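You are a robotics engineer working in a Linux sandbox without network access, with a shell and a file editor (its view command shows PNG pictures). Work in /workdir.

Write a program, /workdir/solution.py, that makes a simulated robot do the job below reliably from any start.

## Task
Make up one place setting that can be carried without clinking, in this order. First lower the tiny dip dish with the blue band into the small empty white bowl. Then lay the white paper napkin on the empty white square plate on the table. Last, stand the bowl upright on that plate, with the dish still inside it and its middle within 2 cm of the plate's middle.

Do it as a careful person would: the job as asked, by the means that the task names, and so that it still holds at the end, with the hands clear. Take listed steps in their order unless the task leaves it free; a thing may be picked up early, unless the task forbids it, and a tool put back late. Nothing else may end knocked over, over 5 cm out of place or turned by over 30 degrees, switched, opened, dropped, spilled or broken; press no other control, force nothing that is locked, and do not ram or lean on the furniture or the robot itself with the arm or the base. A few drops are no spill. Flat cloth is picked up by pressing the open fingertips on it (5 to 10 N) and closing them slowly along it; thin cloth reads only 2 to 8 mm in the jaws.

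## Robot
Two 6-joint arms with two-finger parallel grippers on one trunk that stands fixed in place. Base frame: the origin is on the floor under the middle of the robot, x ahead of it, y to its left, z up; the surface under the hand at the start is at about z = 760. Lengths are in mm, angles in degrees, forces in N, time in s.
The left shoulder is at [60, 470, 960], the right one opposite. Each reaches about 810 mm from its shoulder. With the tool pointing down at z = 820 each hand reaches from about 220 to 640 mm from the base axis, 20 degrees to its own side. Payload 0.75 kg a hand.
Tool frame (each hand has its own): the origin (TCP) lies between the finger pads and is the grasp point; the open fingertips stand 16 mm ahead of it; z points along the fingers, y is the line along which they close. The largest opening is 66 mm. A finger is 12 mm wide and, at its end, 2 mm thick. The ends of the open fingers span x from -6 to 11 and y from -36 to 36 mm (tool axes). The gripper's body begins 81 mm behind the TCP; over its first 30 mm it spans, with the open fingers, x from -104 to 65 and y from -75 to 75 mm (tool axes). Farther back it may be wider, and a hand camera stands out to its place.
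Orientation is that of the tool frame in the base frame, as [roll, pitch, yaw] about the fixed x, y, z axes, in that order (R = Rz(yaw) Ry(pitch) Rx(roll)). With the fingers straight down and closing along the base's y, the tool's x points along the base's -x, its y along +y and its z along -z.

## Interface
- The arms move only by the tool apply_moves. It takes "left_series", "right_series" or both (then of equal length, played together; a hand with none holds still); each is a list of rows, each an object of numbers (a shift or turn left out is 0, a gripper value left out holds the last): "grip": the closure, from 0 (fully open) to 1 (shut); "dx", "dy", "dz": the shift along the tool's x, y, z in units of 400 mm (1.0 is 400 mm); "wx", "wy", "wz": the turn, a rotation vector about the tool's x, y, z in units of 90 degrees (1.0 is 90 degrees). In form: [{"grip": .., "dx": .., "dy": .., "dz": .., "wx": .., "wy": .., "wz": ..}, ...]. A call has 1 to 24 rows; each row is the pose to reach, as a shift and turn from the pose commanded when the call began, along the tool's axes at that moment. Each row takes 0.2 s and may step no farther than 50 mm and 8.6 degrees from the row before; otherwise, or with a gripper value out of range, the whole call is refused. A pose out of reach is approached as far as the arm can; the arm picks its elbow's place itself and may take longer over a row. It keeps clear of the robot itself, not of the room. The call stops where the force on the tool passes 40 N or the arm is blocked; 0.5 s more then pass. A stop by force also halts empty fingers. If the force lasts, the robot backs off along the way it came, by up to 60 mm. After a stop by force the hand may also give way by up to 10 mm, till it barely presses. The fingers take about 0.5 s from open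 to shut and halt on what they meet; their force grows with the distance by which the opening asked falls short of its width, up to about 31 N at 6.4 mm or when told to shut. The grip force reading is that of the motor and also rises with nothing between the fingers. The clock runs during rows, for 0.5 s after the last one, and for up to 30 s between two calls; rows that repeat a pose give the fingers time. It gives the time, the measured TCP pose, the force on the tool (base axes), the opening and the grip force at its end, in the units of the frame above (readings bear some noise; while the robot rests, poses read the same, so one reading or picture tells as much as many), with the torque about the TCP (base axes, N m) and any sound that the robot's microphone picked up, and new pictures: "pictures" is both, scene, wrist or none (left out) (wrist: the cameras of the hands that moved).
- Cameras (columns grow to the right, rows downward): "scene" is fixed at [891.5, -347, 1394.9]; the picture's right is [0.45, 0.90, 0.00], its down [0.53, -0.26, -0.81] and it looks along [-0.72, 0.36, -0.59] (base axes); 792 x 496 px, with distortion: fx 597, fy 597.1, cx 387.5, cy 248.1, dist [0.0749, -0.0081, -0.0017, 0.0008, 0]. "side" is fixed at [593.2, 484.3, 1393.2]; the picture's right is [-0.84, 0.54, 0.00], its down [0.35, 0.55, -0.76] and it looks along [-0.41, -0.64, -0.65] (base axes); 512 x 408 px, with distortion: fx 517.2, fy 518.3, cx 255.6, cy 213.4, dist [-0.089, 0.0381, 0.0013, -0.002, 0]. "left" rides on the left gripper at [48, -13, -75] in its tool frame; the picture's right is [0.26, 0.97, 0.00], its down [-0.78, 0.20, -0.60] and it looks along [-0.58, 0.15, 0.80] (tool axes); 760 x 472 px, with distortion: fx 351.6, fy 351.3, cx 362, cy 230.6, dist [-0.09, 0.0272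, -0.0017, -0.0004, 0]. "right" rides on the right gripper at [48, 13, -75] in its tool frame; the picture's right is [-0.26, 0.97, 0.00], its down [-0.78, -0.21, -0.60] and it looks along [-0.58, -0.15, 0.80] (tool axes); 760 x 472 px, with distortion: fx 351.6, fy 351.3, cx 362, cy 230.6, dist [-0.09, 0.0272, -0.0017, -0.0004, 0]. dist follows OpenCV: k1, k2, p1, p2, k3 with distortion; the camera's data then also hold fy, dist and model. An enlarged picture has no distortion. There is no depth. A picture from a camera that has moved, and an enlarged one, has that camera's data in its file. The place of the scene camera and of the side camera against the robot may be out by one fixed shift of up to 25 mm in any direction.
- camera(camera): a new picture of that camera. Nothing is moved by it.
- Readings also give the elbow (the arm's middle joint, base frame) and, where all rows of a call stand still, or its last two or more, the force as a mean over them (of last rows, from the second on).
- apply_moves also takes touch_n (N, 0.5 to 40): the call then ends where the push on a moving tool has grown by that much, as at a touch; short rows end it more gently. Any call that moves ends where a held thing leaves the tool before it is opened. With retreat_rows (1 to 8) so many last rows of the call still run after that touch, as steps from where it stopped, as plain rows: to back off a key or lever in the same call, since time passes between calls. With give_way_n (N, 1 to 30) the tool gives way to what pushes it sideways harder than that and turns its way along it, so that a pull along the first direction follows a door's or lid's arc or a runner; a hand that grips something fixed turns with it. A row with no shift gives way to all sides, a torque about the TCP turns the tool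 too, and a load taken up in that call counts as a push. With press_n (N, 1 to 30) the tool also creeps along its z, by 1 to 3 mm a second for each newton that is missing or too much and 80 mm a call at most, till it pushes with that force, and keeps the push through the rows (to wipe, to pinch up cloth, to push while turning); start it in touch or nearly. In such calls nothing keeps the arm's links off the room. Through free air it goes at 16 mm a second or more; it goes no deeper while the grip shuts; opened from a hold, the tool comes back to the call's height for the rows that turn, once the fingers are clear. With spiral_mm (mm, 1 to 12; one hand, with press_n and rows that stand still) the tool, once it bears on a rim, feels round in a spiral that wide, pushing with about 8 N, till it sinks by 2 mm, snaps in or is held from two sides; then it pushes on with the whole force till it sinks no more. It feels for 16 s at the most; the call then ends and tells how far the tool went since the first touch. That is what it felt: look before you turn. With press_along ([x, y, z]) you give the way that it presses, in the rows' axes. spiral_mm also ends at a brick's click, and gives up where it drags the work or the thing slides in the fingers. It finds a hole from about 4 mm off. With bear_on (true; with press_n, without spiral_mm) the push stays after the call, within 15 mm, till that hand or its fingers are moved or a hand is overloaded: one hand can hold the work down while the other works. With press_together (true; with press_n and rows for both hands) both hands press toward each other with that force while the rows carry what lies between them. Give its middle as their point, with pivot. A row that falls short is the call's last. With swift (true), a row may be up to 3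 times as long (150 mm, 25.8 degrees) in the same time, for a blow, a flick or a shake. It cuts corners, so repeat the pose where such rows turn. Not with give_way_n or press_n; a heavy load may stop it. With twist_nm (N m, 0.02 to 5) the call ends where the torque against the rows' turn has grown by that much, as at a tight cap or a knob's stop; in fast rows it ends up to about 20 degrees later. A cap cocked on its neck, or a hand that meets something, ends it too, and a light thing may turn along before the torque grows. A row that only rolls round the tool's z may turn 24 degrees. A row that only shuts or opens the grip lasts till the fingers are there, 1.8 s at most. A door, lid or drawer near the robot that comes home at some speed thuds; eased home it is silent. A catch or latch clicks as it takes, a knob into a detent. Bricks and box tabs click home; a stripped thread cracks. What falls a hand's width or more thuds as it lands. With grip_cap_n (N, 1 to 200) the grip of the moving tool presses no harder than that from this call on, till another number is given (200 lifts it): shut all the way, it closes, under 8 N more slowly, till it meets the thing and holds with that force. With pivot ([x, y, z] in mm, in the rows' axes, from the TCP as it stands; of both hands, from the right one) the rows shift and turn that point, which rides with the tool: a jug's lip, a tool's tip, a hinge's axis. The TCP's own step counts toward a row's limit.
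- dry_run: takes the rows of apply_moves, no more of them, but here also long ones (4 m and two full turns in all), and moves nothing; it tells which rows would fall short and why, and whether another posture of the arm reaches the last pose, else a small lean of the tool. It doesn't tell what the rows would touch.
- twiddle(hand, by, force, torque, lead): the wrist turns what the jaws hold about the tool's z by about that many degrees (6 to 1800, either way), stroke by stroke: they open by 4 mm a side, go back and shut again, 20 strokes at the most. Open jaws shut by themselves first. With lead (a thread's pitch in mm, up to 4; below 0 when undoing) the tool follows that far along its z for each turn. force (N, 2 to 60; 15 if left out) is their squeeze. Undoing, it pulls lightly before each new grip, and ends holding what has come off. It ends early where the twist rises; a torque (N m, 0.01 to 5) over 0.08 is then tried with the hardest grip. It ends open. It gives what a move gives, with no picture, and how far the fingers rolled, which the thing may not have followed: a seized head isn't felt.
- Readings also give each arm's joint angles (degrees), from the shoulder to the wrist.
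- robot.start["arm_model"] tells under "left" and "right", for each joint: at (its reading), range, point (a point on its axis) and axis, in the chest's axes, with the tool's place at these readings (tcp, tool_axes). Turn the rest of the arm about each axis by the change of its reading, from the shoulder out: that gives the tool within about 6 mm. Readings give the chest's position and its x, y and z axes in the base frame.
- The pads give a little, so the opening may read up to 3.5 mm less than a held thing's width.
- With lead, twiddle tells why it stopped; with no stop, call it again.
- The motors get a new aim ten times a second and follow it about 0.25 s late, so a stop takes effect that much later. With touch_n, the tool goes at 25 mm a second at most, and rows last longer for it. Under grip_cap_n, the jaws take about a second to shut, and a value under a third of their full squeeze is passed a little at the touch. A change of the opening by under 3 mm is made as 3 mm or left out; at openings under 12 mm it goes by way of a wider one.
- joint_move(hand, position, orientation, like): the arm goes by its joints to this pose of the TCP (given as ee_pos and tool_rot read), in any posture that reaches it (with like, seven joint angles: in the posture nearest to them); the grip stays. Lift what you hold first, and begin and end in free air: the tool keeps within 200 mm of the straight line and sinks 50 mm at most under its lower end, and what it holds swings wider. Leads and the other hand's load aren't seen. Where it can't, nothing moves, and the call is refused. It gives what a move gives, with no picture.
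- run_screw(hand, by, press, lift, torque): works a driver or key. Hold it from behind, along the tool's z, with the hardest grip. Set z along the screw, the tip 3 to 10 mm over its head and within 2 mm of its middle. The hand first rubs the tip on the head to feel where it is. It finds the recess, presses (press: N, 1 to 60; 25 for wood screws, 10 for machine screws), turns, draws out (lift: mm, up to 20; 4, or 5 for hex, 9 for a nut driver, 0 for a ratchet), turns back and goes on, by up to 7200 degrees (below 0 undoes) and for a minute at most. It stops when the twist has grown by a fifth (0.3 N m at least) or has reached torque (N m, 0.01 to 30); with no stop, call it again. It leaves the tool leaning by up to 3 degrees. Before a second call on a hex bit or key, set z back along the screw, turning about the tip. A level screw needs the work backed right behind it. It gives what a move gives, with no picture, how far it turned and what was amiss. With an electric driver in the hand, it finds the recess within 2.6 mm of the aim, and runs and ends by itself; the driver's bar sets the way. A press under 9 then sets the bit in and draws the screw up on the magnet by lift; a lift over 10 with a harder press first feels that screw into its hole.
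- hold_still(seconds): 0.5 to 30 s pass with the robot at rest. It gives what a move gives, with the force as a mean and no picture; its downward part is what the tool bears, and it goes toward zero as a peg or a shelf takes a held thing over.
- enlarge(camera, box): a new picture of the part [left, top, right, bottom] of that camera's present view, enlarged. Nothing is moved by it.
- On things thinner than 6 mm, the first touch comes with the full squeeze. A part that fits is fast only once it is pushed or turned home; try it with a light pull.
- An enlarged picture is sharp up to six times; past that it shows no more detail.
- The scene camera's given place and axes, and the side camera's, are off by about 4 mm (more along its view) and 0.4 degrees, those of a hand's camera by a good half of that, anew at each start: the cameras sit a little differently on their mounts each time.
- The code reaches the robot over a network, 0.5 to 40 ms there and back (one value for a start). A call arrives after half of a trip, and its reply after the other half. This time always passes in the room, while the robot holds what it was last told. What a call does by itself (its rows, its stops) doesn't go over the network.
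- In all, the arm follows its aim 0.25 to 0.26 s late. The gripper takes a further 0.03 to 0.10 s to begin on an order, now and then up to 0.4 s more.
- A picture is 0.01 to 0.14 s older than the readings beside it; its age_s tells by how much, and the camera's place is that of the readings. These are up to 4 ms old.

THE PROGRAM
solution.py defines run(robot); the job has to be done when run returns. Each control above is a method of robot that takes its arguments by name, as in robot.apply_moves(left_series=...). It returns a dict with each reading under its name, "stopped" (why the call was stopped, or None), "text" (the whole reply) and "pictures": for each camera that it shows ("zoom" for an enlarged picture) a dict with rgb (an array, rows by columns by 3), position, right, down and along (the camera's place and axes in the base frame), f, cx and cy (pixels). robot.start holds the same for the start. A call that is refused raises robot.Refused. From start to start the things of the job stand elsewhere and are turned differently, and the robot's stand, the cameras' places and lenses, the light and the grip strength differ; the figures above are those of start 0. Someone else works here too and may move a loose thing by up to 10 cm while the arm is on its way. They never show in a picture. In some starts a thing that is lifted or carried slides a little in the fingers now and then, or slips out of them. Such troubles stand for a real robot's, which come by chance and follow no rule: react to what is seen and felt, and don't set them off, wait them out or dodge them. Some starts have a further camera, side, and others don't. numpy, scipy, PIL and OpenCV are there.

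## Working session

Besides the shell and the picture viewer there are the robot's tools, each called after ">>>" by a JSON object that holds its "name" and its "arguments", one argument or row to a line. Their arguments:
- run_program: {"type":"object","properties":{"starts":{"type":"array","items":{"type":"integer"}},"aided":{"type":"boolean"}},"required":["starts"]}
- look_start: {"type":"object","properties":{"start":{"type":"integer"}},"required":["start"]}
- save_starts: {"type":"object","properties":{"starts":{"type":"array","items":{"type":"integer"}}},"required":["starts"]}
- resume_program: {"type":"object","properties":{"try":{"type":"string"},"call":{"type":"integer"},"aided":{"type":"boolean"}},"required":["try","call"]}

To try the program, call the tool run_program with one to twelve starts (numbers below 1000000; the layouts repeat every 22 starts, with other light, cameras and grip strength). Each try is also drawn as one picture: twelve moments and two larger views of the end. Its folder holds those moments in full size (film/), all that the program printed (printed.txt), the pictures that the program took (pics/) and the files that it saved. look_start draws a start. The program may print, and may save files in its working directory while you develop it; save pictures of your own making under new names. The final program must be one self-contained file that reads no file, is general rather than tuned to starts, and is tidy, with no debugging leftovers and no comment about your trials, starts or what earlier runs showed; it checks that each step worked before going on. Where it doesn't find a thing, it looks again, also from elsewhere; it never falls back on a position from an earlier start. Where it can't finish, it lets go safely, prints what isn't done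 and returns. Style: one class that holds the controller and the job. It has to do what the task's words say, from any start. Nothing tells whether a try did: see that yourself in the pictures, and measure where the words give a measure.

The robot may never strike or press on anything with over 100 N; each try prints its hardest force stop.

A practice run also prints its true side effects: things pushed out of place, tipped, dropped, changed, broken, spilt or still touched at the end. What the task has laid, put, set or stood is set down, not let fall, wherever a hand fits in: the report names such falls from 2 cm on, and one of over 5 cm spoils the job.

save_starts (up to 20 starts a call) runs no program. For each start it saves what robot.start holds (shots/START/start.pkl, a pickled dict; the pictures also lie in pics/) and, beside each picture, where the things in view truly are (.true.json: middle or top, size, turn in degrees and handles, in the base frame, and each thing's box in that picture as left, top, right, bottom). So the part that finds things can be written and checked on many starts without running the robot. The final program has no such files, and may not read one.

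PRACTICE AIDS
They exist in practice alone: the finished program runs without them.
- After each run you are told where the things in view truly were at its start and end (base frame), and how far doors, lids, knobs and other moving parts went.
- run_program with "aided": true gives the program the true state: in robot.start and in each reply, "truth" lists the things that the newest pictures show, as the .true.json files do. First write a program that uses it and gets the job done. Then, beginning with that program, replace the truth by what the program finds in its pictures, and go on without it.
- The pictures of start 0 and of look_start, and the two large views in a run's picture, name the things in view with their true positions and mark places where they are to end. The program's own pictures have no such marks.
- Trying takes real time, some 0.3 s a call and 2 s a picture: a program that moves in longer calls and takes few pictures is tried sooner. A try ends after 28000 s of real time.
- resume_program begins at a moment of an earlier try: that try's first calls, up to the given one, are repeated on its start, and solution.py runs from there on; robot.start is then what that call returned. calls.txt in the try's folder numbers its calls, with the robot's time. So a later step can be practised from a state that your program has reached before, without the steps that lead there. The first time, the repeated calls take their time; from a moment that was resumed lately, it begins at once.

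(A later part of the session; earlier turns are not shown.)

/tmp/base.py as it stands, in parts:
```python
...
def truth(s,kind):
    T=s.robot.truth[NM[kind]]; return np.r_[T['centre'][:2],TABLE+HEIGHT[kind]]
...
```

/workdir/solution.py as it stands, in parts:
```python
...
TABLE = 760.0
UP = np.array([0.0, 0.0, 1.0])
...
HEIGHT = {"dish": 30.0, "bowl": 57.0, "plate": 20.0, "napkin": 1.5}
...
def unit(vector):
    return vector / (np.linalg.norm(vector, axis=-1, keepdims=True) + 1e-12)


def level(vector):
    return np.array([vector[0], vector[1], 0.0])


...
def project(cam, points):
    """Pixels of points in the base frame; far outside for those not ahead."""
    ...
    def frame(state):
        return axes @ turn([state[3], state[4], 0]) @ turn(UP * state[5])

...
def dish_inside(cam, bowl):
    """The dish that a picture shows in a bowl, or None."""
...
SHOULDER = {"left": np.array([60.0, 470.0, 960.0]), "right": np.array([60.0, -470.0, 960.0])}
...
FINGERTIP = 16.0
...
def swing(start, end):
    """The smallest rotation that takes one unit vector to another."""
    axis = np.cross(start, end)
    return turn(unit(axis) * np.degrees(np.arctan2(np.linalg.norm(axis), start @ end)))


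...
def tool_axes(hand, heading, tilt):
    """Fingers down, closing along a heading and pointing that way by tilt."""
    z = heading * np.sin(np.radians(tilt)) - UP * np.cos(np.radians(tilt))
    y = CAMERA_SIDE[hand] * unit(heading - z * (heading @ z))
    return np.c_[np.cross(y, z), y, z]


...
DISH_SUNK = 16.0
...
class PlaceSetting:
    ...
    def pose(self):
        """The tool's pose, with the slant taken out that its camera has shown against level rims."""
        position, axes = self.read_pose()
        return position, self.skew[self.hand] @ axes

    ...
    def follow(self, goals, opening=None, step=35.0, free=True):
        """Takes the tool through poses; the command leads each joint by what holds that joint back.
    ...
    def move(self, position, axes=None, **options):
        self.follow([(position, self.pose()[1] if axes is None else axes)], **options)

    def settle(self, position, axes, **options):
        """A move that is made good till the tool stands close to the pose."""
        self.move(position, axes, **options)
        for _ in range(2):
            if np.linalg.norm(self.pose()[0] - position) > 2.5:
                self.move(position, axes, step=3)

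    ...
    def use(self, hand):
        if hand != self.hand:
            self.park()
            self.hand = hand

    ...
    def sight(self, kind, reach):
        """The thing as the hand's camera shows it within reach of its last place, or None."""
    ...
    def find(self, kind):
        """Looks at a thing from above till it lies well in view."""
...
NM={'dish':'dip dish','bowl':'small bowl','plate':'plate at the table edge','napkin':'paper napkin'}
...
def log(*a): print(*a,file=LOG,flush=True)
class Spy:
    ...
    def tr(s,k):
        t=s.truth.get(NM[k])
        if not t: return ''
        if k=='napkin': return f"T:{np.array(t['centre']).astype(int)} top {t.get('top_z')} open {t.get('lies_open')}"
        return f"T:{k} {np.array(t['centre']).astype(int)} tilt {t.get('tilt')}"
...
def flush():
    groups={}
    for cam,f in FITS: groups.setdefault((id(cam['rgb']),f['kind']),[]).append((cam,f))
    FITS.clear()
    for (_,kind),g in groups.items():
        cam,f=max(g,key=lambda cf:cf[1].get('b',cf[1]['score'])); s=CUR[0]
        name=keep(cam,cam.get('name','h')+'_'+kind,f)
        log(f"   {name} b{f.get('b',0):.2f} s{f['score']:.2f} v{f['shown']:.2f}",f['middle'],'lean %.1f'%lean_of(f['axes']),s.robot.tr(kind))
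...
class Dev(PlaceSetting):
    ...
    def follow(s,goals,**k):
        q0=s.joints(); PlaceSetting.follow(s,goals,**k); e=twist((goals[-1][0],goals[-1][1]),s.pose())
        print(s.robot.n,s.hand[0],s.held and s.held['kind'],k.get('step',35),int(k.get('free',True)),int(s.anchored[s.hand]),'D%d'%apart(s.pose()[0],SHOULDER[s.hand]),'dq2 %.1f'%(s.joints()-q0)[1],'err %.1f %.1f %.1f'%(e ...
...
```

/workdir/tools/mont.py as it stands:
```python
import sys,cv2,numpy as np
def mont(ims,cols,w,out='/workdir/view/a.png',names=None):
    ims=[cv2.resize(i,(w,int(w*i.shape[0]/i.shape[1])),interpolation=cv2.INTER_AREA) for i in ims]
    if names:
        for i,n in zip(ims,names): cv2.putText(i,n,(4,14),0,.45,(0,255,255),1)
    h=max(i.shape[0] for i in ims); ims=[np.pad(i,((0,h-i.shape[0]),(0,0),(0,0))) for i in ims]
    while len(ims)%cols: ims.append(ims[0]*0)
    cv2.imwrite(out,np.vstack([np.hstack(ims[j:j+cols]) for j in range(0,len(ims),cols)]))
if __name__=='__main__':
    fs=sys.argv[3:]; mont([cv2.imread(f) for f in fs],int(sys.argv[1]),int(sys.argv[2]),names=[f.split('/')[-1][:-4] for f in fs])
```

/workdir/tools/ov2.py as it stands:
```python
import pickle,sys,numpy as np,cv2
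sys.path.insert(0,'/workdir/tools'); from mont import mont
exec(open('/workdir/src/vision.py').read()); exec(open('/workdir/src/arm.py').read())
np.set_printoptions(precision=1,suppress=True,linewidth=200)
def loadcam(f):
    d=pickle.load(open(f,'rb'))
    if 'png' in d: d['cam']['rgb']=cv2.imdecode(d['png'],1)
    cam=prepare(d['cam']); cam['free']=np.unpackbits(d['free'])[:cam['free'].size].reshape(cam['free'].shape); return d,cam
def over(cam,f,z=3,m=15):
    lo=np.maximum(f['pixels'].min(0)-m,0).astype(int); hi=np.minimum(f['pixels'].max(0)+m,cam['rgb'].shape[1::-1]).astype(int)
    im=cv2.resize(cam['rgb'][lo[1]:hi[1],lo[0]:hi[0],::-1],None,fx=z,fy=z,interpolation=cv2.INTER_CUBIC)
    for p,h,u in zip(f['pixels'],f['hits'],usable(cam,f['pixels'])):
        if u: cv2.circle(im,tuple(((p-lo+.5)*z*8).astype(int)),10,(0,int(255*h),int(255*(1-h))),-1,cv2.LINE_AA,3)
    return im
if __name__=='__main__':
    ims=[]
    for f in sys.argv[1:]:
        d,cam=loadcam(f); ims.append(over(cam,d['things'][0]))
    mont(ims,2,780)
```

>>> {"name": "run_program", "arguments": {
  "starts": [5,2,3,6,7,8],
  "aided": true
}}

```text
start 5: the program ran to its end; ended at 179 s after 113 calls; force stops 0; side effects: none; picture: runs/021_start5/film.png
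truly, at the start (base frame, mm): dip dish middle [589.0, -200.0, 775.0], turned -1.0 degrees; small bowl middle [417.0, 119.0, 788.0], turned -55.0 degrees; paper napkin middle [440.0, -390.0, 761.0], its own corners [[379.0, -355.0, 760.0], [399.0, -447.0, 760.0], [495.0, -429.0, 760.0], [477.0, -336.0, 761.0]], 100% lying open; plate at the table edge middle [363.0, -151.0, 770.0], turned -169.0 degrees; wrapper roller handle middle [309.0, 220.0, 817.0], turned to -0.0 degrees (shut 0.0, open 30.0); wrapper roller middle [291.0, 344.0, 780.0], turned to 0.0 degrees (shut 0.0, open 360.0); dough disc middle [462.0, 278.0, 765.0]; dough disc middle [397.0, 355.0, 765.0]
truly, at the end (base frame, mm): dip dish middle [354.0, -155.0, 795.0], turned -23.0 degrees; small bowl middle [354.0, -155.0, 797.0], turned -100.0 degrees; paper napkin middle [357.0, -151.0, 772.0], its own corners [[302.0, -116.0, 770.0], [326.0, -190.0, 787.0], [402.0, -198.0, 771.0], [387.0, -106.0, 770.0]], 83% lying open; plate at the table edge middle [350.0, -153.0, 770.0], turned -169.0 degrees; wrapper roller handle middle [309.0, 220.0, 817.0], turned to -0.0 degrees (shut 0.0, open 30.0); chopsticks middle [510.0, -710.0, 764.0], turned -2.0 degrees; wrapper roller middle [291.0, 344.0, 780.0], turned to 0.0 degrees (shut 0.0, open 360.0); teaspoon middle [550.0, -630.0, 767.0], turned -10.0 degrees; wrapper roller swivel middle [276.0, 479.0, 781.0], turned to 0.0 degrees (shut 0.0, open 360.0)
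truly, parts that move: wrapper roller handle turns from 0 (shut) to 30 (open) degrees: -0 at the start, -0 to -0 on the way, -0 at the end; wrapper roller turns from 0 (shut) to 360 (open) degrees: 0 at the start, 0 to 0 on the way, 0 at the end; wrapper roller swivel turns from 0 (shut) to 360 (open) degrees: 0 at the start, 0 to 0 on the way, 0 at the end

start 2: the program ran to its end; ended at 180 s after 118 calls; force stops 0; side effects: none; picture: runs/021_start2/film.png
truly, at the start (base frame, mm): dip dish middle [556.0, 144.0, 775.0], turned -7.0 degrees; small bowl middle [355.0, 161.0, 788.0], turned 150.0 degrees; paper napkin middle [440.0, -240.0, 761.0], its own corners [[379.0, -205.0, 760.0], [399.0, -297.0, 760.0], [495.0, -279.0, 760.0], [477.0, -186.0, 761.0]], 100% lying open; plate at the table edge middle [398.0, -68.0, 770.0], turned -171.0 degrees; wrapper roller handle middle [308.0, 370.0, 817.0], turned to -0.0 degrees (shut 0.0, open 30.0); dough disc middle [462.0, 428.0, 765.0]; wrapper roller middle [291.0, 494.0, 780.0], turned to 0.0 degrees (shut 0.0, open 360.0); dough disc middle [397.0, 505.0, 765.0]
truly, at the end (base frame, mm): dip dish middle [391.0, -68.0, 795.0], turned 12.0 degrees; small bowl middle [391.0, -68.0, 797.0], turned 141.0 degrees; paper napkin middle [398.0, -65.0, 771.0], its own corners [[351.0, -43.0, 795.0], [363.0, -104.0, 792.0], [450.0, -107.0, 772.0], [436.0, -13.0, 773.0]], 91% lying open; plate at the table edge middle [390.0, -69.0, 770.0], turned -170.0 degrees; chopsticks middle [510.0, -560.0, 764.0], turned -2.0 degrees; wrapper roller handle middle [308.0, 370.0, 817.0], turned to -0.0 degrees (shut 0.0, open 30.0); teaspoon middle [550.0, -480.0, 767.0], turned -10.0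 degrees; wrapper roller middle [291.0, 494.0, 780.0], turned to 0.0 degrees (shut 0.0, open 360.0)
truly, parts that move: wrapper roller handle turns from 0 (shut) to 30 (open) degrees: -0 at the start, -0 to -0 on the way, -0 at the end; wrapper roller turns from 0 (shut) to 360 (open) degrees: 0 at the start, 0 to 0 on the way, 0 at the end; wrapper roller swivel turns from 0 (shut) to 360 (open) degrees: 0 at the start, 0 to 0 on the way, 0 at the end
Setback: stopped in row 20 (left hand): the held thing left the tool; the commanded pose is now the measured one

start 3: the program ran to its end; ended at 150 s after 97 calls; force stops 0; side effects: none; picture: runs/021_start3/film.png
truly, at the start (base frame, mm): dip dish middle [558.0, -11.0, 775.0], turned -145.0 degrees; small bowl middle [281.0, 63.0, 788.0], turned 122.0 degrees; paper napkin middle [390.0, -340.0, 761.0], its own corners [[329.0, -305.0, 760.0], [349.0, -397.0, 760.0], [445.0, -379.0, 760.0], [427.0, -286.0, 761.0]], 100% lying open; plate at the table edge middle [358.0, -142.0, 770.0], turned -89.0 degrees; wrapper roller handle middle [258.0, 270.0, 817.0], turned to -0.0 degrees (shut 0.0, open 30.0); dough disc middle [412.0, 328.0, 765.0]; wrapper roller middle [241.0, 394.0, 780.0], turned to 0.0 degrees (shut 0.0, open 360.0); dough disc middle [347.0, 405.0, 765.0]
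truly, at the end (base frame, mm): dip dish middle [358.0, -157.0, 795.0], turned -139.0 degrees; small bowl middle [358.0, -157.0, 797.0], turned 92.0 degrees; paper napkin middle [378.0, -146.0, 772.0], its own corners [[326.0, -189.0, 769.0], [401.0, -205.0, 779.0], [437.0, -116.0, 782.0], [347.0, -93.0, 771.0]], 92% lying open; plate at the table edge middle [359.0, -155.0, 770.0], turned -90.0 degrees; chopsticks middle [460.0, -660.0, 764.0], turned -2.0 degrees; teaspoon middle [500.0, -580.0, 767.0], turned -10.0 degrees; wrapper roller handle middle [258.0, 270.0, 817.0], turned to -0.0 degrees (shut 0.0, open 30.0); wrapper roller middle [241.0, 394.0, 780.0], turned to 0.0 degrees (shut 0.0, open 360.0)
truly, parts that move: wrapper roller handle turns from 0 (shut) to 30 (open) degrees: -0 at the start, -0 to -0 on the way, -0 at the end; wrapper roller turns from 0 (shut) to 360 (open) degrees: 0 at the start, 0 to 0 on the way, 0 at the end; wrapper roller swivel turns from 0 (shut) to 360 (open) degrees: 0 at the start, 0 to 0 on the way, 0 at the end

start 6: the program ran to its end; ended at 332 s after 234 calls; force stops 0; side effects: none; picture: runs/021_start6/film.png
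truly, at the start (base frame, mm): dip dish middle [568.0, -110.0, 775.0], turned -129.0 degrees; small bowl middle [422.0, 139.0, 788.0], turned -149.0 degrees; paper napkin middle [390.0, -340.0, 761.0], its own corners [[329.0, -305.0, 760.0], [349.0, -397.0, 760.0], [445.0, -379.0, 760.0], [427.0, -286.0, 761.0]], 100% lying open; plate at the table edge middle [340.0, -160.0, 770.0], turned -71.0 degrees; wrapper roller handle middle [259.0, 270.0, 817.0], turned to -0.0 degrees (shut 0.0, open 30.0); dough disc middle [412.0, 328.0, 765.0]; wrapper roller middle [241.0, 394.0, 780.0], turned to 0.0 degrees (shut 0.0, open 360.0); dough disc middle [347.0, 405.0, 765.0]; dumpling middle [705.0, -334.0, 774.0]; flour bowl middle [727.0, 133.0, 790.0], turned -90.0 degrees
truly, at the end (base frame, mm): dip dish middle [336.0, -164.0, 795.0], turned 161.0 degrees; small bowl middle [336.0, -164.0, 797.0], turned 110.0 degrees; paper napkin middle [351.0, -159.0, 771.0], its own corners [[295.0, -131.0, 780.0], [315.0, -205.0, 786.0], [376.0, -205.0, 770.0], [355.0, -113.0, 772.0]], 77% lying open; plate at the table edge middle [333.0, -162.0, 770.0], turned -71.0 degrees; chopsticks middle [460.0, -660.0, 764.0], turned -2.0 degrees; teaspoon middle [500.0, -580.0, 767.0], turned -10.0 degrees; wrapper roller handle middle [259.0, 270.0, 817.0], turned to -0.0 degrees (shut 0.0, open 30.0); wrapper roller middle [241.0, 394.0, 780.0], turned to 0.0 degrees (shut 0.0, open 360.0)
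truly, parts that move: wrapper roller handle turns from 0 (shut) to 30 (open) degrees: -0 at the start, -0 to -0 on the way, -0 at the end; wrapper roller turns from 0 (shut) to 360 (open) degrees: 0 at the start, 0 to 0 on the way, 0 at the end; wrapper roller swivel turns from 0 (shut) to 360 (open) degrees: 0 at the start, 0 to 0 on the way, 0 at the end
Setback: the dish hangs by too little of its rim
Setback: the fingers shut on no napkin
Setback: the fingers shut on no napkin
Setback: the napkin is gone from under the fingers
Setback: the napkin is gone from under the fingers
Setback: the fingers shut on no napkin

start 7: the program ran to its end; ended at 235 s after 145 calls; force stops 0; side effects: none; picture: runs/021_start7/film.png
truly, at the start (base frame, mm): dip dish middle [512.0, -120.0, 775.0], turned 138.0 degrees; small bowl middle [390.0, 131.0, 788.0], turned -135.0 degrees; paper napkin middle [390.0, -340.0, 761.0], its own corners [[329.0, -305.0, 760.0], [349.0, -397.0, 760.0], [445.0, -379.0, 760.0], [427.0, -286.0, 761.0]], 100% lying open; plate at the table edge middle [308.0, -102.0, 770.0], turned 65.0 degrees; wrapper roller handle middle [259.0, 270.0, 817.0], turned to -0.0 degrees (shut 0.0, open 30.0); dough disc middle [412.0, 328.0, 765.0]; wrapper roller middle [241.0, 394.0, 780.0], turned to 0.0 degrees (shut 0.0, open 360.0)
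truly, at the end (base frame, mm): dip dish middle [312.0, -115.0, 800.0], turned 44.0 degrees; small bowl middle [303.0, -114.0, 797.0], turned 120.0 degrees; paper napkin middle [314.0, -103.0, 772.0], its own corners [[255.0, -129.0, 771.0], [317.0, -157.0, 789.0], [379.0, -93.0, 773.0], [295.0, -49.0, 771.0]], 86% lying open; plate at the table edge middle [305.0, -110.0, 770.0], turned 65.0 degrees; chopsticks middle [460.0, -660.0, 764.0], turned -2.0 degrees; teaspoon middle [500.0, -580.0, 767.0], turned -10.0 degrees; wrapper roller handle middle [259.0, 270.0, 817.0], turned to -0.0 degrees (shut 0.0, open 30.0); wrapper roller middle [241.0, 394.0, 780.0], turned to 0.0 degrees (shut 0.0, open 360.0)
truly, parts that move: wrapper roller handle turns from 0 (shut) to 30 (open) degrees: -0 at the start, -0 to -0 on the way, -0 at the end; wrapper roller turns from 0 (shut) to 360 (open) degrees: 0 at the start, 0 to 0 on the way, 0 at the end; wrapper roller swivel turns from 0 (shut) to 360 (open) degrees: 0 at the start, 0 to 0 on the way, 0 at the end

start 8: the program ran to its end; ended at 173 s after 117 calls; force stops 0; side effects: none; picture: runs/021_start8/film.png
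truly, at the start (base frame, mm): dip dish middle [531.0, 22.0, 775.0], turned 41.0 degrees; small bowl middle [388.0, 74.0, 788.0], turned -25.0 degrees; paper napkin middle [390.0, -340.0, 761.0], its own corners [[329.0, -305.0, 760.0], [349.0, -397.0, 760.0], [445.0, -379.0, 760.0], [427.0, -286.0, 761.0]], 100% lying open; plate at the table edge middle [345.0, -145.0, 770.0], turned 179.0 degrees; wrapper roller handle middle [259.0, 270.0, 817.0], turned to -0.0 degrees (shut 0.0, open 30.0); dough disc middle [412.0, 328.0, 765.0]; wrapper roller middle [241.0, 394.0, 780.0], turned to 0.0 degrees (shut 0.0, open 360.0); dough disc middle [347.0, 405.0, 765.0]; dumpling middle [705.0, -334.0, 774.0]
truly, at the end (base frame, mm): dip dish middle [351.0, -158.0, 796.0], turned 23.0 degrees; small bowl middle [351.0, -158.0, 797.0], turned -98.0 degrees; paper napkin middle [375.0, -144.0, 773.0], its own corners [[327.0, -189.0, 768.0], [402.0, -183.0, 789.0], [433.0, -114.0, 780.0], [341.0, -92.0, 780.0]], 90% lying open; plate at the table edge middle [346.0, -153.0, 770.0], turned 177.0 degrees; chopsticks middle [460.0, -660.0, 764.0], turned -2.0 degrees; teaspoon middle [500.0, -580.0, 767.0], turned -10.0 degrees; wrapper roller handle middle [259.0, 270.0, 817.0], turned to -0.0 degrees (shut 0.0, open 30.0); wrapper roller middle [241.0, 394.0, 780.0], turned to 0.0 degrees (shut 0.0, open 360.0); dough disc middle [347.0, 405.0, 765.0]
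truly, parts that move: wrapper roller handle turns from 0 (shut) to 30 (open) degrees: -0 at the start, -0 to -0 on the way, -0 at the end; wrapper roller turns from 0 (shut) to 360 (open) degrees: 0 at the start, 0 to 0 on the way, 0 at the end; wrapper roller swivel turns from 0 (shut) to 360 (open) degrees: 0 at the start, 0 to 0 on the way, 0 at the end
Setback: stopped in row 6 (right hand): the held thing left the tool; the commanded pose is now the measured one
```

```bash
cd /workdir && tools/sm 'runs/021*'; cat /tmp/survey.txt; python3 tools/mont.py 3 520 runs/021_start{5,2,3,6,7,8}/end.jpg
```

```text
021_start2 r:survey@0 l:take d@12 d13 d15 d12 d14 d15 tilt7/8 r:take n@41 td-7 td-2 paper(16.2,4.8,0.81) tilt7/8 l:take b@69 d11 d14 !!row 20 (left hand): the held thing left the to tilt1/1 r:take b@92 d9 d17 d7 td-0 tilt0/0 END [T, T, T] 173.1 real 353  dish [391 -68 795] tilt 0 bowl [391 -68 797] tilt 0 plate [390 -69 770] tilt 0 [398 -65 771] top 795.0 open 0.91
021_start3 r:survey@0 r:take d@12 d14 d8 d13 d7 d8 tilt1/1 r:take n@44 td-3 td1 paper(20.4,11.1,0.76) tilt1/1 r:take b@71 d13 d17 d16 td6 tilt0/0 END [T, T, T] 143.1 real 347  dish [358 -157 795] tilt 0 bowl [358 -157 797] tilt 0 plate [359 -155 770] tilt 0 [378 -146 772] top 786.0 open 0.92
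021_start5 r:survey@0 l:take b@8 d13 d9 l:set_aside@18 td1 r:take d@31 d14 d11 d10 d14 d12 tilt2/1 r:take n@61 td-9 td-4 paper(11.3,7.1,0.72) tilt1/1 r:take b@88 d11 d15 d21 td4 tilt1/0 END [T, T, T] 171.4 real 382  dish [354 -155 795] tilt 0 bowl [354 -155 797] tilt 0 plate [350 -153 770] tilt 0 [357 -151 772] top 787.0 open 0.83
021_start6 r:survey@0 l:take b@8 d14 d12 l:set_aside@16 td-0 r:take d@29 d13 d8 d9 d8 d3 !!the dish hangs by too little of its rim () r:set_aside@45 td-6 r:take d@59 d13 d11 d8 d7 d8 tilt27/28 l:level_dish@82 tilt9/11 r:take n@97 td-0 !!the fingers shut on no napkin () paper(40.5,75.2,0.08) r:take n@114 td3 !!the fingers shut on no napkin () paper(39.,74.8,0.10) r:take n@132 !!the napkin is gone from under the fingers () paper(39.6,74.9,0.09) r:take n@145 !!the napkin is gone from under the fingers () paper(40.9,74.8,0.08) r:take n@158 td4 !!the fingers shut on no napkin () paper(40.4,74.4,0.09) r:take n@177 td7 td-2 paper(15.9,0.5,0.56) tilt9/11 r:take b@206 d12 d15 d12 td-5 tilt1/0 END [T, T, T] 324.4 real 651  dish [336 -164 795] tilt 0 bowl [336 -164 797] tilt 0 plate [333 -162 770] tilt 0 [351 -159 771] top 786.0 open 0.77
021_start7 r:survey@0 l:take b@8 d14 d16 l:set_aside@16 td1 r:take d@30 d11 d10 d11 d21 d10 tilt28/29 l:level_dish@60 tilt28/28 l:level_dish@68 tilt28/28 l:level_dish@76 tilt14/13 r:take n@90 td5 td3 paper(11.7,11.8,0.74) tilt12/13 r:take b@117 d9 d9 d9 td-4 tilt28/29 END [T, T, T] 227.7 real 464  dish [312 -115 800] tilt 29 bowl [303 -114 797] tilt 0 plate [305 -110 770] tilt 0 [314 -103 772] top 789.0 open 0.86
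021_start8 r:survey@0 l:take d@12 d13 d6 d6 d5 d6 tilt2/1 r:take n@45 td-5 td-8 paper(9.,19.7,0.63) tilt2/1 r:take b@76 d11 !!row 6 (right hand): the held thing left the to tilt1/1 r:take b@92 d9 d8 d5 td-0 tilt2/1 END [T, T, T] 165.9 real 372  dish [351 -158 796] tilt 1 bowl [351 -158 797] tilt 0 plate [346 -153 770] tilt 0 [375 -144 773] top 789.0 open 0.9
[(6, 1, 'napkin', 'none', True)]
[(37, 1, 'napkin', 'off', [632, -374], [390.0, -340.0])]
```

View /workdir/view/a.png

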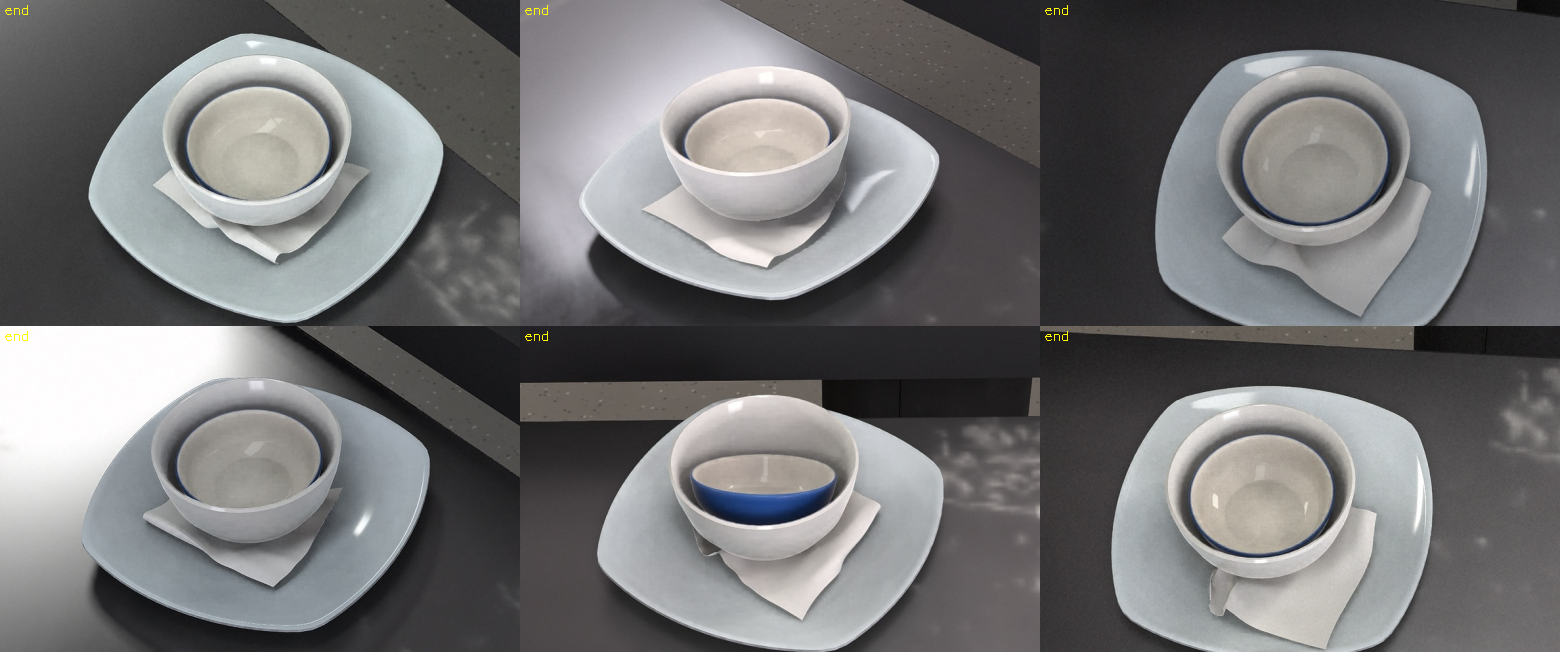

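```bash
cd /workdir && tools/lg runs/021_start7/log.txt | grep -v 'scene_\|side_' | sed -n '16,200p' | cut -c1-130
```

```text
[21 t41] left nest_dish 
 14_r_bowl b0.85 s0.85 v0.83 [372.1 84.9 812.3] lean 1.9 T:bowl [372 70 788] tilt 0
 15_r_dish b0.00 s0.21 v0.83 [365.7 78.4 797.5] lean 29.8 T:dish [512 -120 775] tilt 0
 18_r_dish b0.86 s0.86 v0.96 [513.6 -112.1 787.2] lean 0.5 T:dish [512 -120 775] tilt 0
[30 t53] right take dish
 19_r_dish b0.58 s0.58 v0.32 [595.3 -50.9 779.5] lean 0.6 T:dish [584 -62 775] tilt 0
 20_r_dish b0.91 s0.91 v0.73 [582.3 -51.4 784.9] lean 0.5 T:dish [584 -62 775] tilt 0
 21_r_dish b0.91 s0.91 v0.76 [581.5 -52.2 785.7] lean 0.2 T:dish [584 -62 775] tilt 0
 22_r_dish b0.00 s0.88 v0.71 [581.7 -51.2 785.6] lean 0.1 T:dish [584 -62 775] tilt 0
 rim_in_fingers [4.6 11.7] w 23.9
 23_r_dish b0.00 s0.85 v0.50 [590.4 -44. 817.3] lean 3.7 T:dish [591 -55 807] tilt 4
 rim_in_fingers [3.3 10.4] w 9.3
 held [-1.9 -41.5 21.7] [0.1 -40.3 -91.5] gf 17.9
[46 t69] right lower_dish 
 25_r_dish b0.00 s0.64 v0.49 [476.9 20.3 819.2] lean 3.0 T:dish [482 9 808] tilt 1
 rim_in_fingers [1.7 11.4] w 9.3
 held [-2.1 -39.8 20.9] [-4.9 -40.4 -91.4] gf 18.4
 27_r_dish b0.00 s0.46 v0.47 [372.1 74.8 871.6] lean 14.8 T:dish [379 70 844] tilt 2
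 rim_in_fingers [0.4 21.3] w 9.3
 held [-0.2 -40.7 4.4] [14.3 -24.6 -95.9] gf 17.6
 28_r_bowl b0.00 s0.73 v0.36 [366.5 84.4 809.8] lean 0.1 T:bowl [372 70 788] tilt 0
 29_r_dish b0.00 s0.64 v0.49 [368.5 92.6 817.7] lean 6.2 T:dish [375 77 805] tilt 13
 rim_in_fingers [2.8 10.6] w 9.1
 held [-2.1 -42.3 18. ] [5.7 -31.9 -94.6] gf 17.2
 30_r_bowl b0.00 s0.58 v0.31 [367.4 84. 810.6] lean 0.1 T:bowl [373 73 789] tilt 0
[54 t81] right release 
[56 t84] right nest_dish 
 31_l_bowl b0.81 s0.81 v0.86 [375.9 83.4 818. ] lean 1.0 T:bowl [373 76 788] tilt 0
 32_l_dish b0.00 s0.87 v0.90 [374.7 80.7 805.9] lean 28.5 T:dish [366 70 791] tilt 29
[60 t92] left level_dish bowl dish
 33_l_bowl b0.78 s0.78 v0.40 [373.4 79.5 818.5] lean 0.3 T:bowl [373 76 788] tilt 0
[65 t103] left nest_dish 
 34_l_bowl b0.82 s0.82 v0.88 [369.1 76.8 817.6] lean 1.2 T:bowl [366 70 788] tilt 0
 35_l_dish b0.00 s0.91 v1.00 [368.8 72.7 805.8] lean 28.0 T:dish [359 64 791] tilt 28
[68 t106] left level_dish bowl dish
 36_l_bowl b0.81 s0.81 v0.43 [366.8 71.6 817.2] lean 0.4 T:bowl [366 70 788] tilt 0
[73 t118] left nest_dish 
 37_l_bowl b0.82 s0.82 v0.88 [364.4 67.6 818.7] lean 0.1 T:bowl [362 63 788] tilt 0
 38_l_dish b0.00 s0.86 v1.00 [363.4 65.6 806.5] lean 28.9 T:dish [354 58 791] tilt 28
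[76 t121] left level_dish bowl dish
 39_l_bowl b0.85 s0.85 v0.43 [362.5 65.6 818.5] lean 0.3 T:bowl [362 63 788] tilt 0
[81 t132] left nest_dish 
 40_l_bowl b0.74 s0.74 v0.88 [363.3 61.7 813.8] lean 3.2 T:bowl [358 59 788] tilt 0
 41_l_dish b0.00 s0.92 v0.99 [356.2 64. 801. ] lean 14.7 T:dish [355 57 789] tilt 13
[83 t135] left lay_napkin 
 42_r_plate b0.88 s0.88 v0.90 [307.4 -89.9 773.2] lean 0.2 T:plate [308 -102 770] tilt 0
 45_r_napkin b0.73 s0.73 v0.92 [391.4 -337. 752. ] lean 0.0 T:[390 -340 761] top 764.0 open 1.0
[90 t144] right take_napkin napkin
 46_r_napkin b0.00 s0.72 v0.72 [388.1 -333.7 752.3] lean 0.1 T:[390 -340 761] top 764.0 open 1.0
 touch_down 4.595640627859439 w 31.7
 napkin w 1.7
[99 t162] right 
 touch_down 3.477938591113002 w 1.5
[108 t182] right lay_napkin 
 paper [11.7 11.8 -10.3] size 0.74 T:[314 -103 773] top 790.0 open 0.83 T:plate [305 -110 770] tilt 0
 50_r_plate b0.87 s0.87 v0.79 [304.5 -98.9 774.4] lean 0.0 T:plate [305 -110 770] tilt 0
[111 t185] right stand_bowl 
 51_r_plate b0.85 s0.85 v0.88 [303.9 -98.5 774.2] lean 0.2 T:plate [305 -110 770] tilt 0
 52_r_bowl b0.25 s0.25 v0.88 [298.6 -123.6 824. ] lean 0.7 T:bowl [358 59 788] tilt 0
 55_r_bowl b0.86 s0.86 v0.88 [356.1 71. 810. ] lean 0.2 T:bowl [358 59 788] tilt 0
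 56_r_dish b0.00 s0.93 v1.00 [355.3 70.6 798.1] lean 12.6 T:dish [355 57 789] tilt 13
[117 t190] right take bowl
 57_r_dish b0.00 s0.93 v1.00 [355.3 70.6 798.1] lean 12.6 T:dish [355 57 789] tilt 13
 58_r_bowl b0.82 s0.82 v0.73 [351.7 66.5 807.8] lean 0.3 T:bowl [358 59 788] tilt 0
 59_r_bowl b0.00 s0.77 v0.68 [351.3 67. 808.5] lean 0.1 T:bowl [358 59 788] tilt 0
 rim_in_fingers [1.7 9.6] w 20.5
 60_r_bowl b0.00 s0.78 v0.52 [356.2 68.9 845.7] lean 1.5 T:bowl [363 62 826] tilt 0
 rim_in_fingers [0.6 9.8] w 2.7
 held [0.1 -51. 18.2] [-0.7 -23.2 -97.3] gf 20.0
[127 t204] right lower_bowl 
 62_r_bowl b0.00 s0.58 v0.52 [305.4 -92. 850.6] lean 5.6 T:bowl [305 -107 829] tilt 2
 rim_in_fingers [1.4 9.8] w 2.7
 held [-2.3 -52.6 18.9] [8.2 -24.8 -96.5] gf 19.8
 64_r_plate b0.00 s0.25 v0.12 [301.7 -96.6 774.4] lean 0.0 T:plate [305 -110 770] tilt 0
 touch_down -4.163948751029238 w 2.7
[136 t218] right release 
[138 t222] right stand_bowl 
 66_r_plate b0.78 s0.78 v0.90 [304.2 -98. 774.4] lean 0.5 T:plate [305 -110 770] tilt 0
 67_r_bowl b0.64 s0.64 v0.83 [304.5 -101.2 815.8] lean 0.9 T:bowl [303 -114 797] tilt 0
 68_r_dish b0.00 s0.84 v0.82 [303.3 -104.3 808.3] lean 28.2 T:dish [312 -115 800] tilt 29
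END [True, True, True] 227.7 real 464
FINAL T:dish [312 -115 800] tilt 29 T:bowl [303 -114 797] tilt 0 T:plate [305 -110 770] tilt 0 T:[314 -103 772] top 789.0 open 0.8
```

```bash
cd /workdir && python3 tools/mont.py 3 520 runs/021_start7/{23_r_dish,25_r_dish,27_r_dish,29_r_dish,33_l_bowl,60_r_bowl,62_r_bowl,56_r_dish,68_r_dish}.jpg
```

```text
(no output)
```

View /workdir/view/a.png

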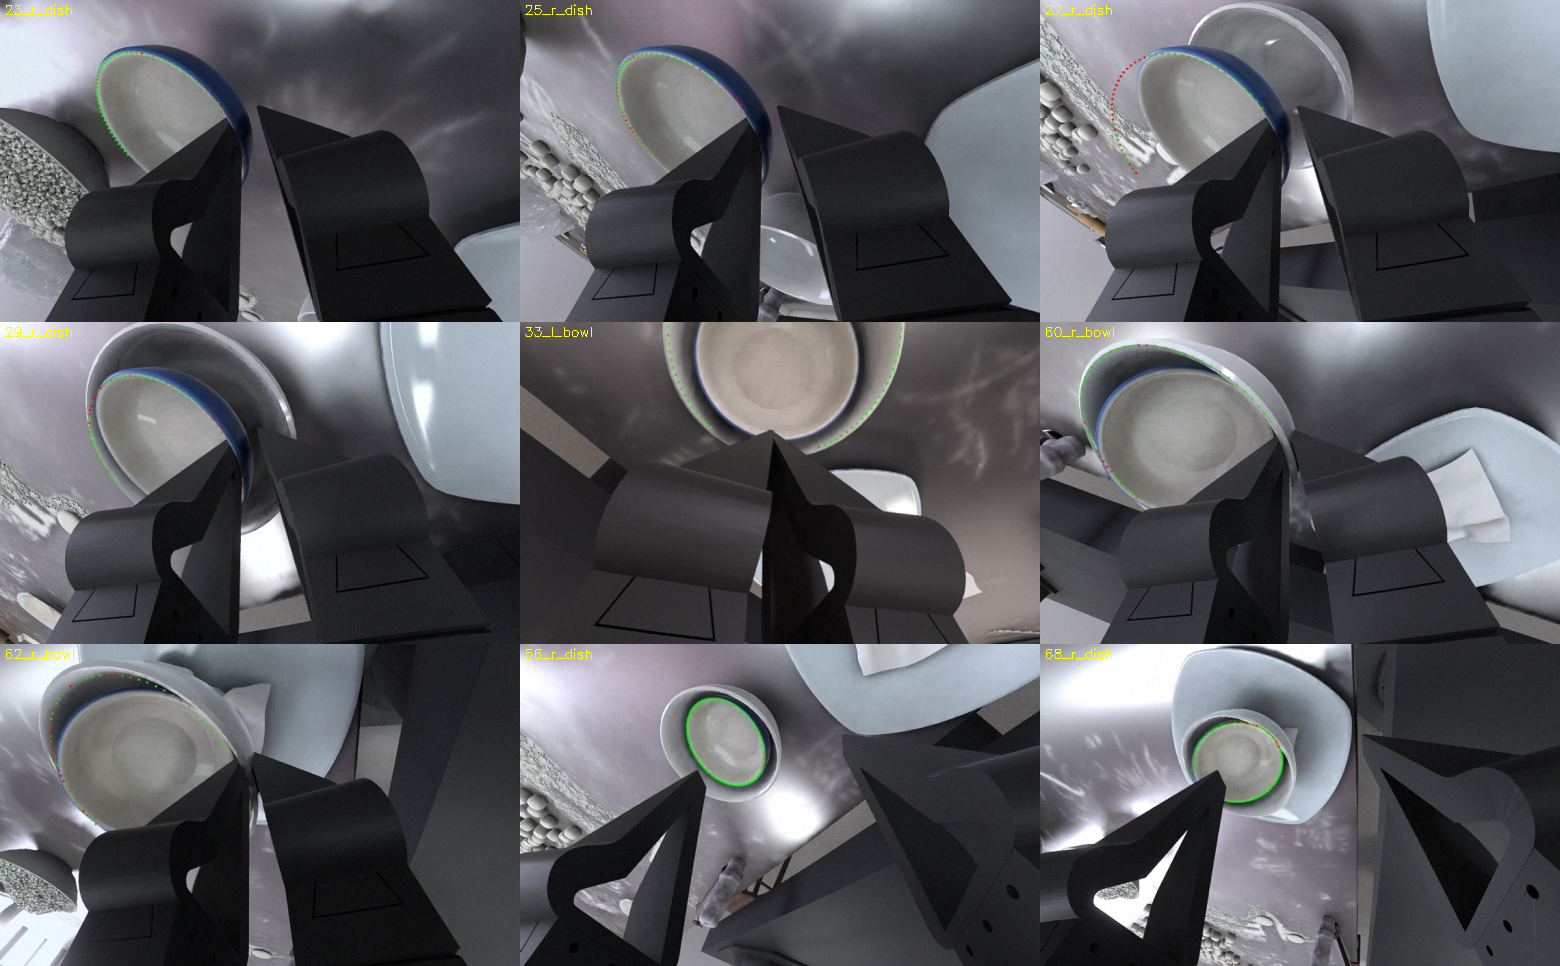

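```bash
cd /workdir && python3 tools/mont.py 2 760 runs/021_start7/{58_r_bowl,59_r_bowl,60_r_bowl,41_l_dish}.jpg; python3 - <<'E'
exec(open('/workdir/tools/ov2.py').read().split("if __name__")[0])
for n in('56_r_dish','58_r_bowl','59_r_bowl','60_r_bowl','62_r_bowl','68_r_dish','32_l_dish','33_l_bowl','36_l_bowl','39_l_bowl'):
    d,cam=loadcam(f'/workdir/runs/021_start7/{n}.pkl'); p,a=d['pose']; t=d['things'][0]
    print(n,p,'z',a[:,2]*100,'y',a[:,1]*100,'thing',t['middle'],t['axes'][:,2]*100,[(d['truth'][k]['centre'],d['truth'][k]['tilt']) for k in('dip dish','small bowl')])
E
```

```text
56_r_dish [318.   -3.1 907.6] z [ 17.5  16.9 -97. ] y [-70.3 -66.8 -24.3] thing [355.3  70.6 798.1] [20.2  8.1 97.6] [([355.0, 57.0, 789.0], 13), ([358.0, 59.0, 788.0], 0)]
58_r_bowl [380.7  15.4 844. ] z [ -9.1  22.6 -97. ] y [ 37.  -89.6 -24.3] thing [351.7  66.5 807.8] [ -0.2   0.5 100. ] [([355.0, 57.0, 789.0], 13), ([358.0, 59.0, 788.0], 0)]
59_r_bowl [373.6  19.3 814.8] z [ -8.6  21.8 -97.2] y [ 37.  -89.9 -23.5] thing [351.3  67.  808.5] [ -0.1   0.  100. ] [([355.0, 57.0, 789.0], 13), ([358.0, 59.0, 788.0], 0)]
60_r_bowl [376.8  19.2 851.9] z [ -7.1  21.4 -97.4] y [ 38.  -89.7 -22.5] thing [356.2  68.9 845.7] [ -2.6  -0.3 100. ] [([360.0, 70.0, 829.0], 29), ([363.0, 62.0, 826.0], 0)]
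62_r_bowl [249.9 -96.  856.8] z [ 23.    2.  -97.3] y [-97.3  -2.5 -23.1] thing [305.4 -92.  850.6] [ 2.1 -9.5 99.5] [([314.0, -108.0, 833.0], 29), ([305.0, -107.0, 829.0], 2)]
68_r_dish [ 219.3 -150.   915.8] z [ 23.2  -0.4 -97.3] y [-97.2  -3.7 -23.2] thing [ 303.3 -104.3  808.3] [-47.    4.1  88.1] [([312.0, -115.0, 800.0], 29), ([303.0, -114.0, 797.0], 0)]
32_l_dish [291.7 102.5 906. ] z [ 22.9  -1.9 -97.3] y [97.3  0.4 22.9] thing [374.7  80.7 805.9] [35.8 31.5 87.9] [([366.0, 70.0, 791.0], 29), ([373.0, 76.0, 788.0], 0)]
33_l_bowl [349.1  57.9 861.8] z [  -0.2    0.5 -100. ] y [ 66.4 -74.8  -0.5] thing [373.4  79.5 818.5] [ -0.2   0.5 100. ] [([366.0, 70.0, 791.0], 29), ([373.0, 76.0, 788.0], 0)]
36_l_bowl [340.7  49.5 866.4] z [   0.2   -0.2 -100. ] y [ 68.9 -72.5   0.3] thing [366.8  71.6 817.2] [  0.5  -0.4 100. ] [([359.0, 64.0, 791.0], 28), ([366.0, 70.0, 788.0], 0)]
39_l_bowl [334.4  44.2 865.4] z [   0.3    0.3 -100. ] y [ 62.5 -78.   -0.1] thing [362.5  65.6 818.5] [  0.4   0.4 100. ] [([354.0, 58.0, 791.0], 28), ([362.0, 63.0, 788.0], 0)]
```

View /workdir/view/a.png

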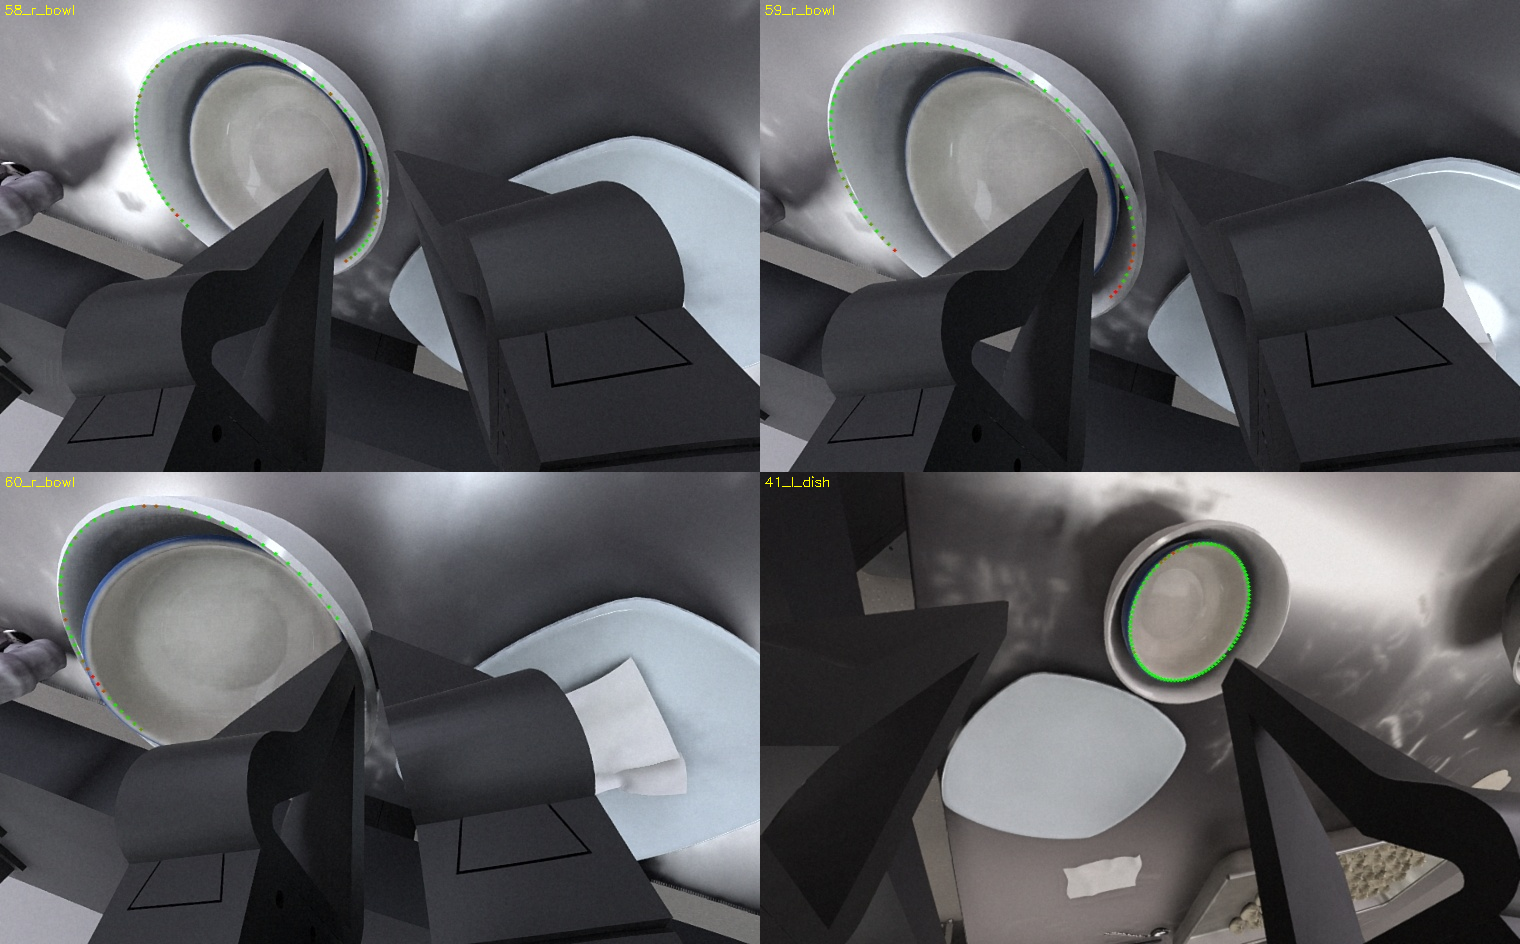

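```bash
cd /workdir && cat > src/exp_lev.py <<'E'


def shot(s,tag,p):
    for name in ('scene','side'):
        cam=s.robot.start['pictures'].get(name) or CAMS[name]; u,v=project(cam,p)[0]; w=80*cam['f']/np.linalg.norm(cam['position']-p)
        cv2.imwrite(f'x_{tag}_{name}.jpg',s.robot.enlarge(camera=name,box=[int(u-w),int(v-w*.8),int(u+w),int(v+w*.6)])['pictures']['zoom']['rgb'][:,:,::-1])
    cv2.imwrite(f'x_{tag}_hand.jpg',s.robot.camera(camera=s.hand)['pictures'][s.hand]['rgb'][:,:,::-1])
    log('   shot',tag,s.pose()[0],s.readings[s.hand+'_wrist_force'],s.robot.tr('dish'),s.robot.tr('bowl'))
CAMS={}
def run(robot):
    for n in('scene','side'): CAMS[n]=robot.camera(camera=n)['pictures'][n]
    robot.start.setdefault('pictures',{})
    s=CUR[0]=Dev(Spy(robot)); s.robot.camera(camera='scene')
    for k in NM: s.place[k]=np.r_[s.robot.truth[NM[k]]['centre'][:2],TABLE+HEIGHT[k]]
    s.use('left'); bowl=s.find('bowl'); dish=dish_inside(bowl['cam'],bowl)
    high=-unit(level(dish['axes'][:,2])); outwards=unit(level(bowl["middle"] - SHOULDER[s.hand]))
    axes = min((tool_axes(s.hand, sign * np.cross(UP, high), 0) for sign in (1, -1)), key=lambda frame: frame[:, 0] @ outwards)
    spoke = high * 41
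    s.move(bowl["middle"] + spoke - axes[:, 2] * (FINGERTIP + 30), axes, opening=0, step=15)
    closer=s.sight('bowl',30)
    middle = closer["middle"] - axes[:, 2] * FINGERTIP
    top = middle + dish["middle"] - bowl["middle"] + swing(UP, dish["axes"][:, 2]) @ spoke
    seat = middle + spoke - UP * (DISH_SUNK - 1)
    log('top',top-middle,'seat',seat-middle,'high',high*100,'x',axes[:,0]*100)
    s.settle(top + UP * 9, axes, step=4)
    for i,f in enumerate((0,.35,.7,1)):
        s.follow([(top+(seat-top)*f, axes)], step=2.5, free=False); log('aim',top+(seat-top)*f); shot(s,str(i),closer['middle'])
    s.move(seat - axes[:, 2] * 45, axes, step=6); shot(s,'4',closer['middle']); flush()
E
cat src/{vision,arm,job,dev,exp_lev}.py > solution.py; sed -n 54,58p runs/021_start7/calls.txt
```

```text
54 80.7 s apply_moves
55 82.0 s apply_moves
56 84.2 s apply_moves
57 85.3 s apply_moves
58 89.2 s apply_moves
```

>>> {"name": "resume_program", "arguments": {
  "try": "runs/021_start7",
  "call": 56,
  "aided": true
}}

```text
start 7: the program ran to its end; ended at 106 s after 32 calls; force stops 0; side effects: none; picture: runs/022_start7/film.png
truly, at the start (base frame, mm): dip dish middle [512.0, -120.0, 775.0], turned 138.0 degrees; small bowl middle [390.0, 131.0, 788.0], turned -135.0 degrees; paper napkin middle [390.0, -340.0, 761.0], its own corners [[329.0, -305.0, 760.0], [349.0, -397.0, 760.0], [445.0, -379.0, 760.0], [427.0, -286.0, 761.0]], 100% lying open; plate at the table edge middle [308.0, -102.0, 770.0], turned 65.0 degrees; wrapper roller handle middle [259.0, 270.0, 817.0], turned to -0.0 degrees (shut 0.0, open 30.0); dough disc middle [412.0, 328.0, 765.0]; wrapper roller middle [241.0, 394.0, 780.0], turned to 0.0 degrees (shut 0.0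, open 360.0)
truly, at the end (base frame, mm): dip dish middle [372.0, 77.0, 786.0], turned 166.0 degrees; small bowl middle [372.0, 77.0, 788.0], turned -117.0 degrees; paper napkin middle [390.0, -340.0, 761.0], its own corners [[329.0, -305.0, 760.0], [349.0, -397.0, 760.0], [445.0, -379.0, 760.0], [427.0, -286.0, 761.0]], 100% lying open; plate at the table edge middle [308.0, -102.0, 770.0], turned 65.0 degrees; wrapper roller handle middle [259.0, 270.0, 817.0], turned to -0.0 degrees (shut 0.0, open 30.0); dough disc middle [412.0, 328.0, 765.0]; chopsticks middle [460.0, -660.0, 764.0], turned -2.0 degrees; teaspoon middle [500.0, -580.0, 767.0], turned -10.0 degrees; dough disc middle [347.0, 405.0, 765.0]; wrapper roller middle [241.0, 394.0, 780.0], turned to 0.0 degrees (shut 0.0, open 360.0); flour bowl middle [727.0, 133.0, 790.0], turned -90.0 degrees
truly, parts that move: wrapper roller handle turns from 0 (shut) to 30 (open) degrees: -0 at the start, -0 to -0 on the way, -0 at the end; wrapper roller turns from 0 (shut) to 360 (open) degrees: 0 at the start, 0 to 0 on the way, 0 at the end; wrapper roller swivel turns from 0 (shut) to 360 (open) degrees: 0 at the start, 0 to 0 on the way, 0 at the end
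```

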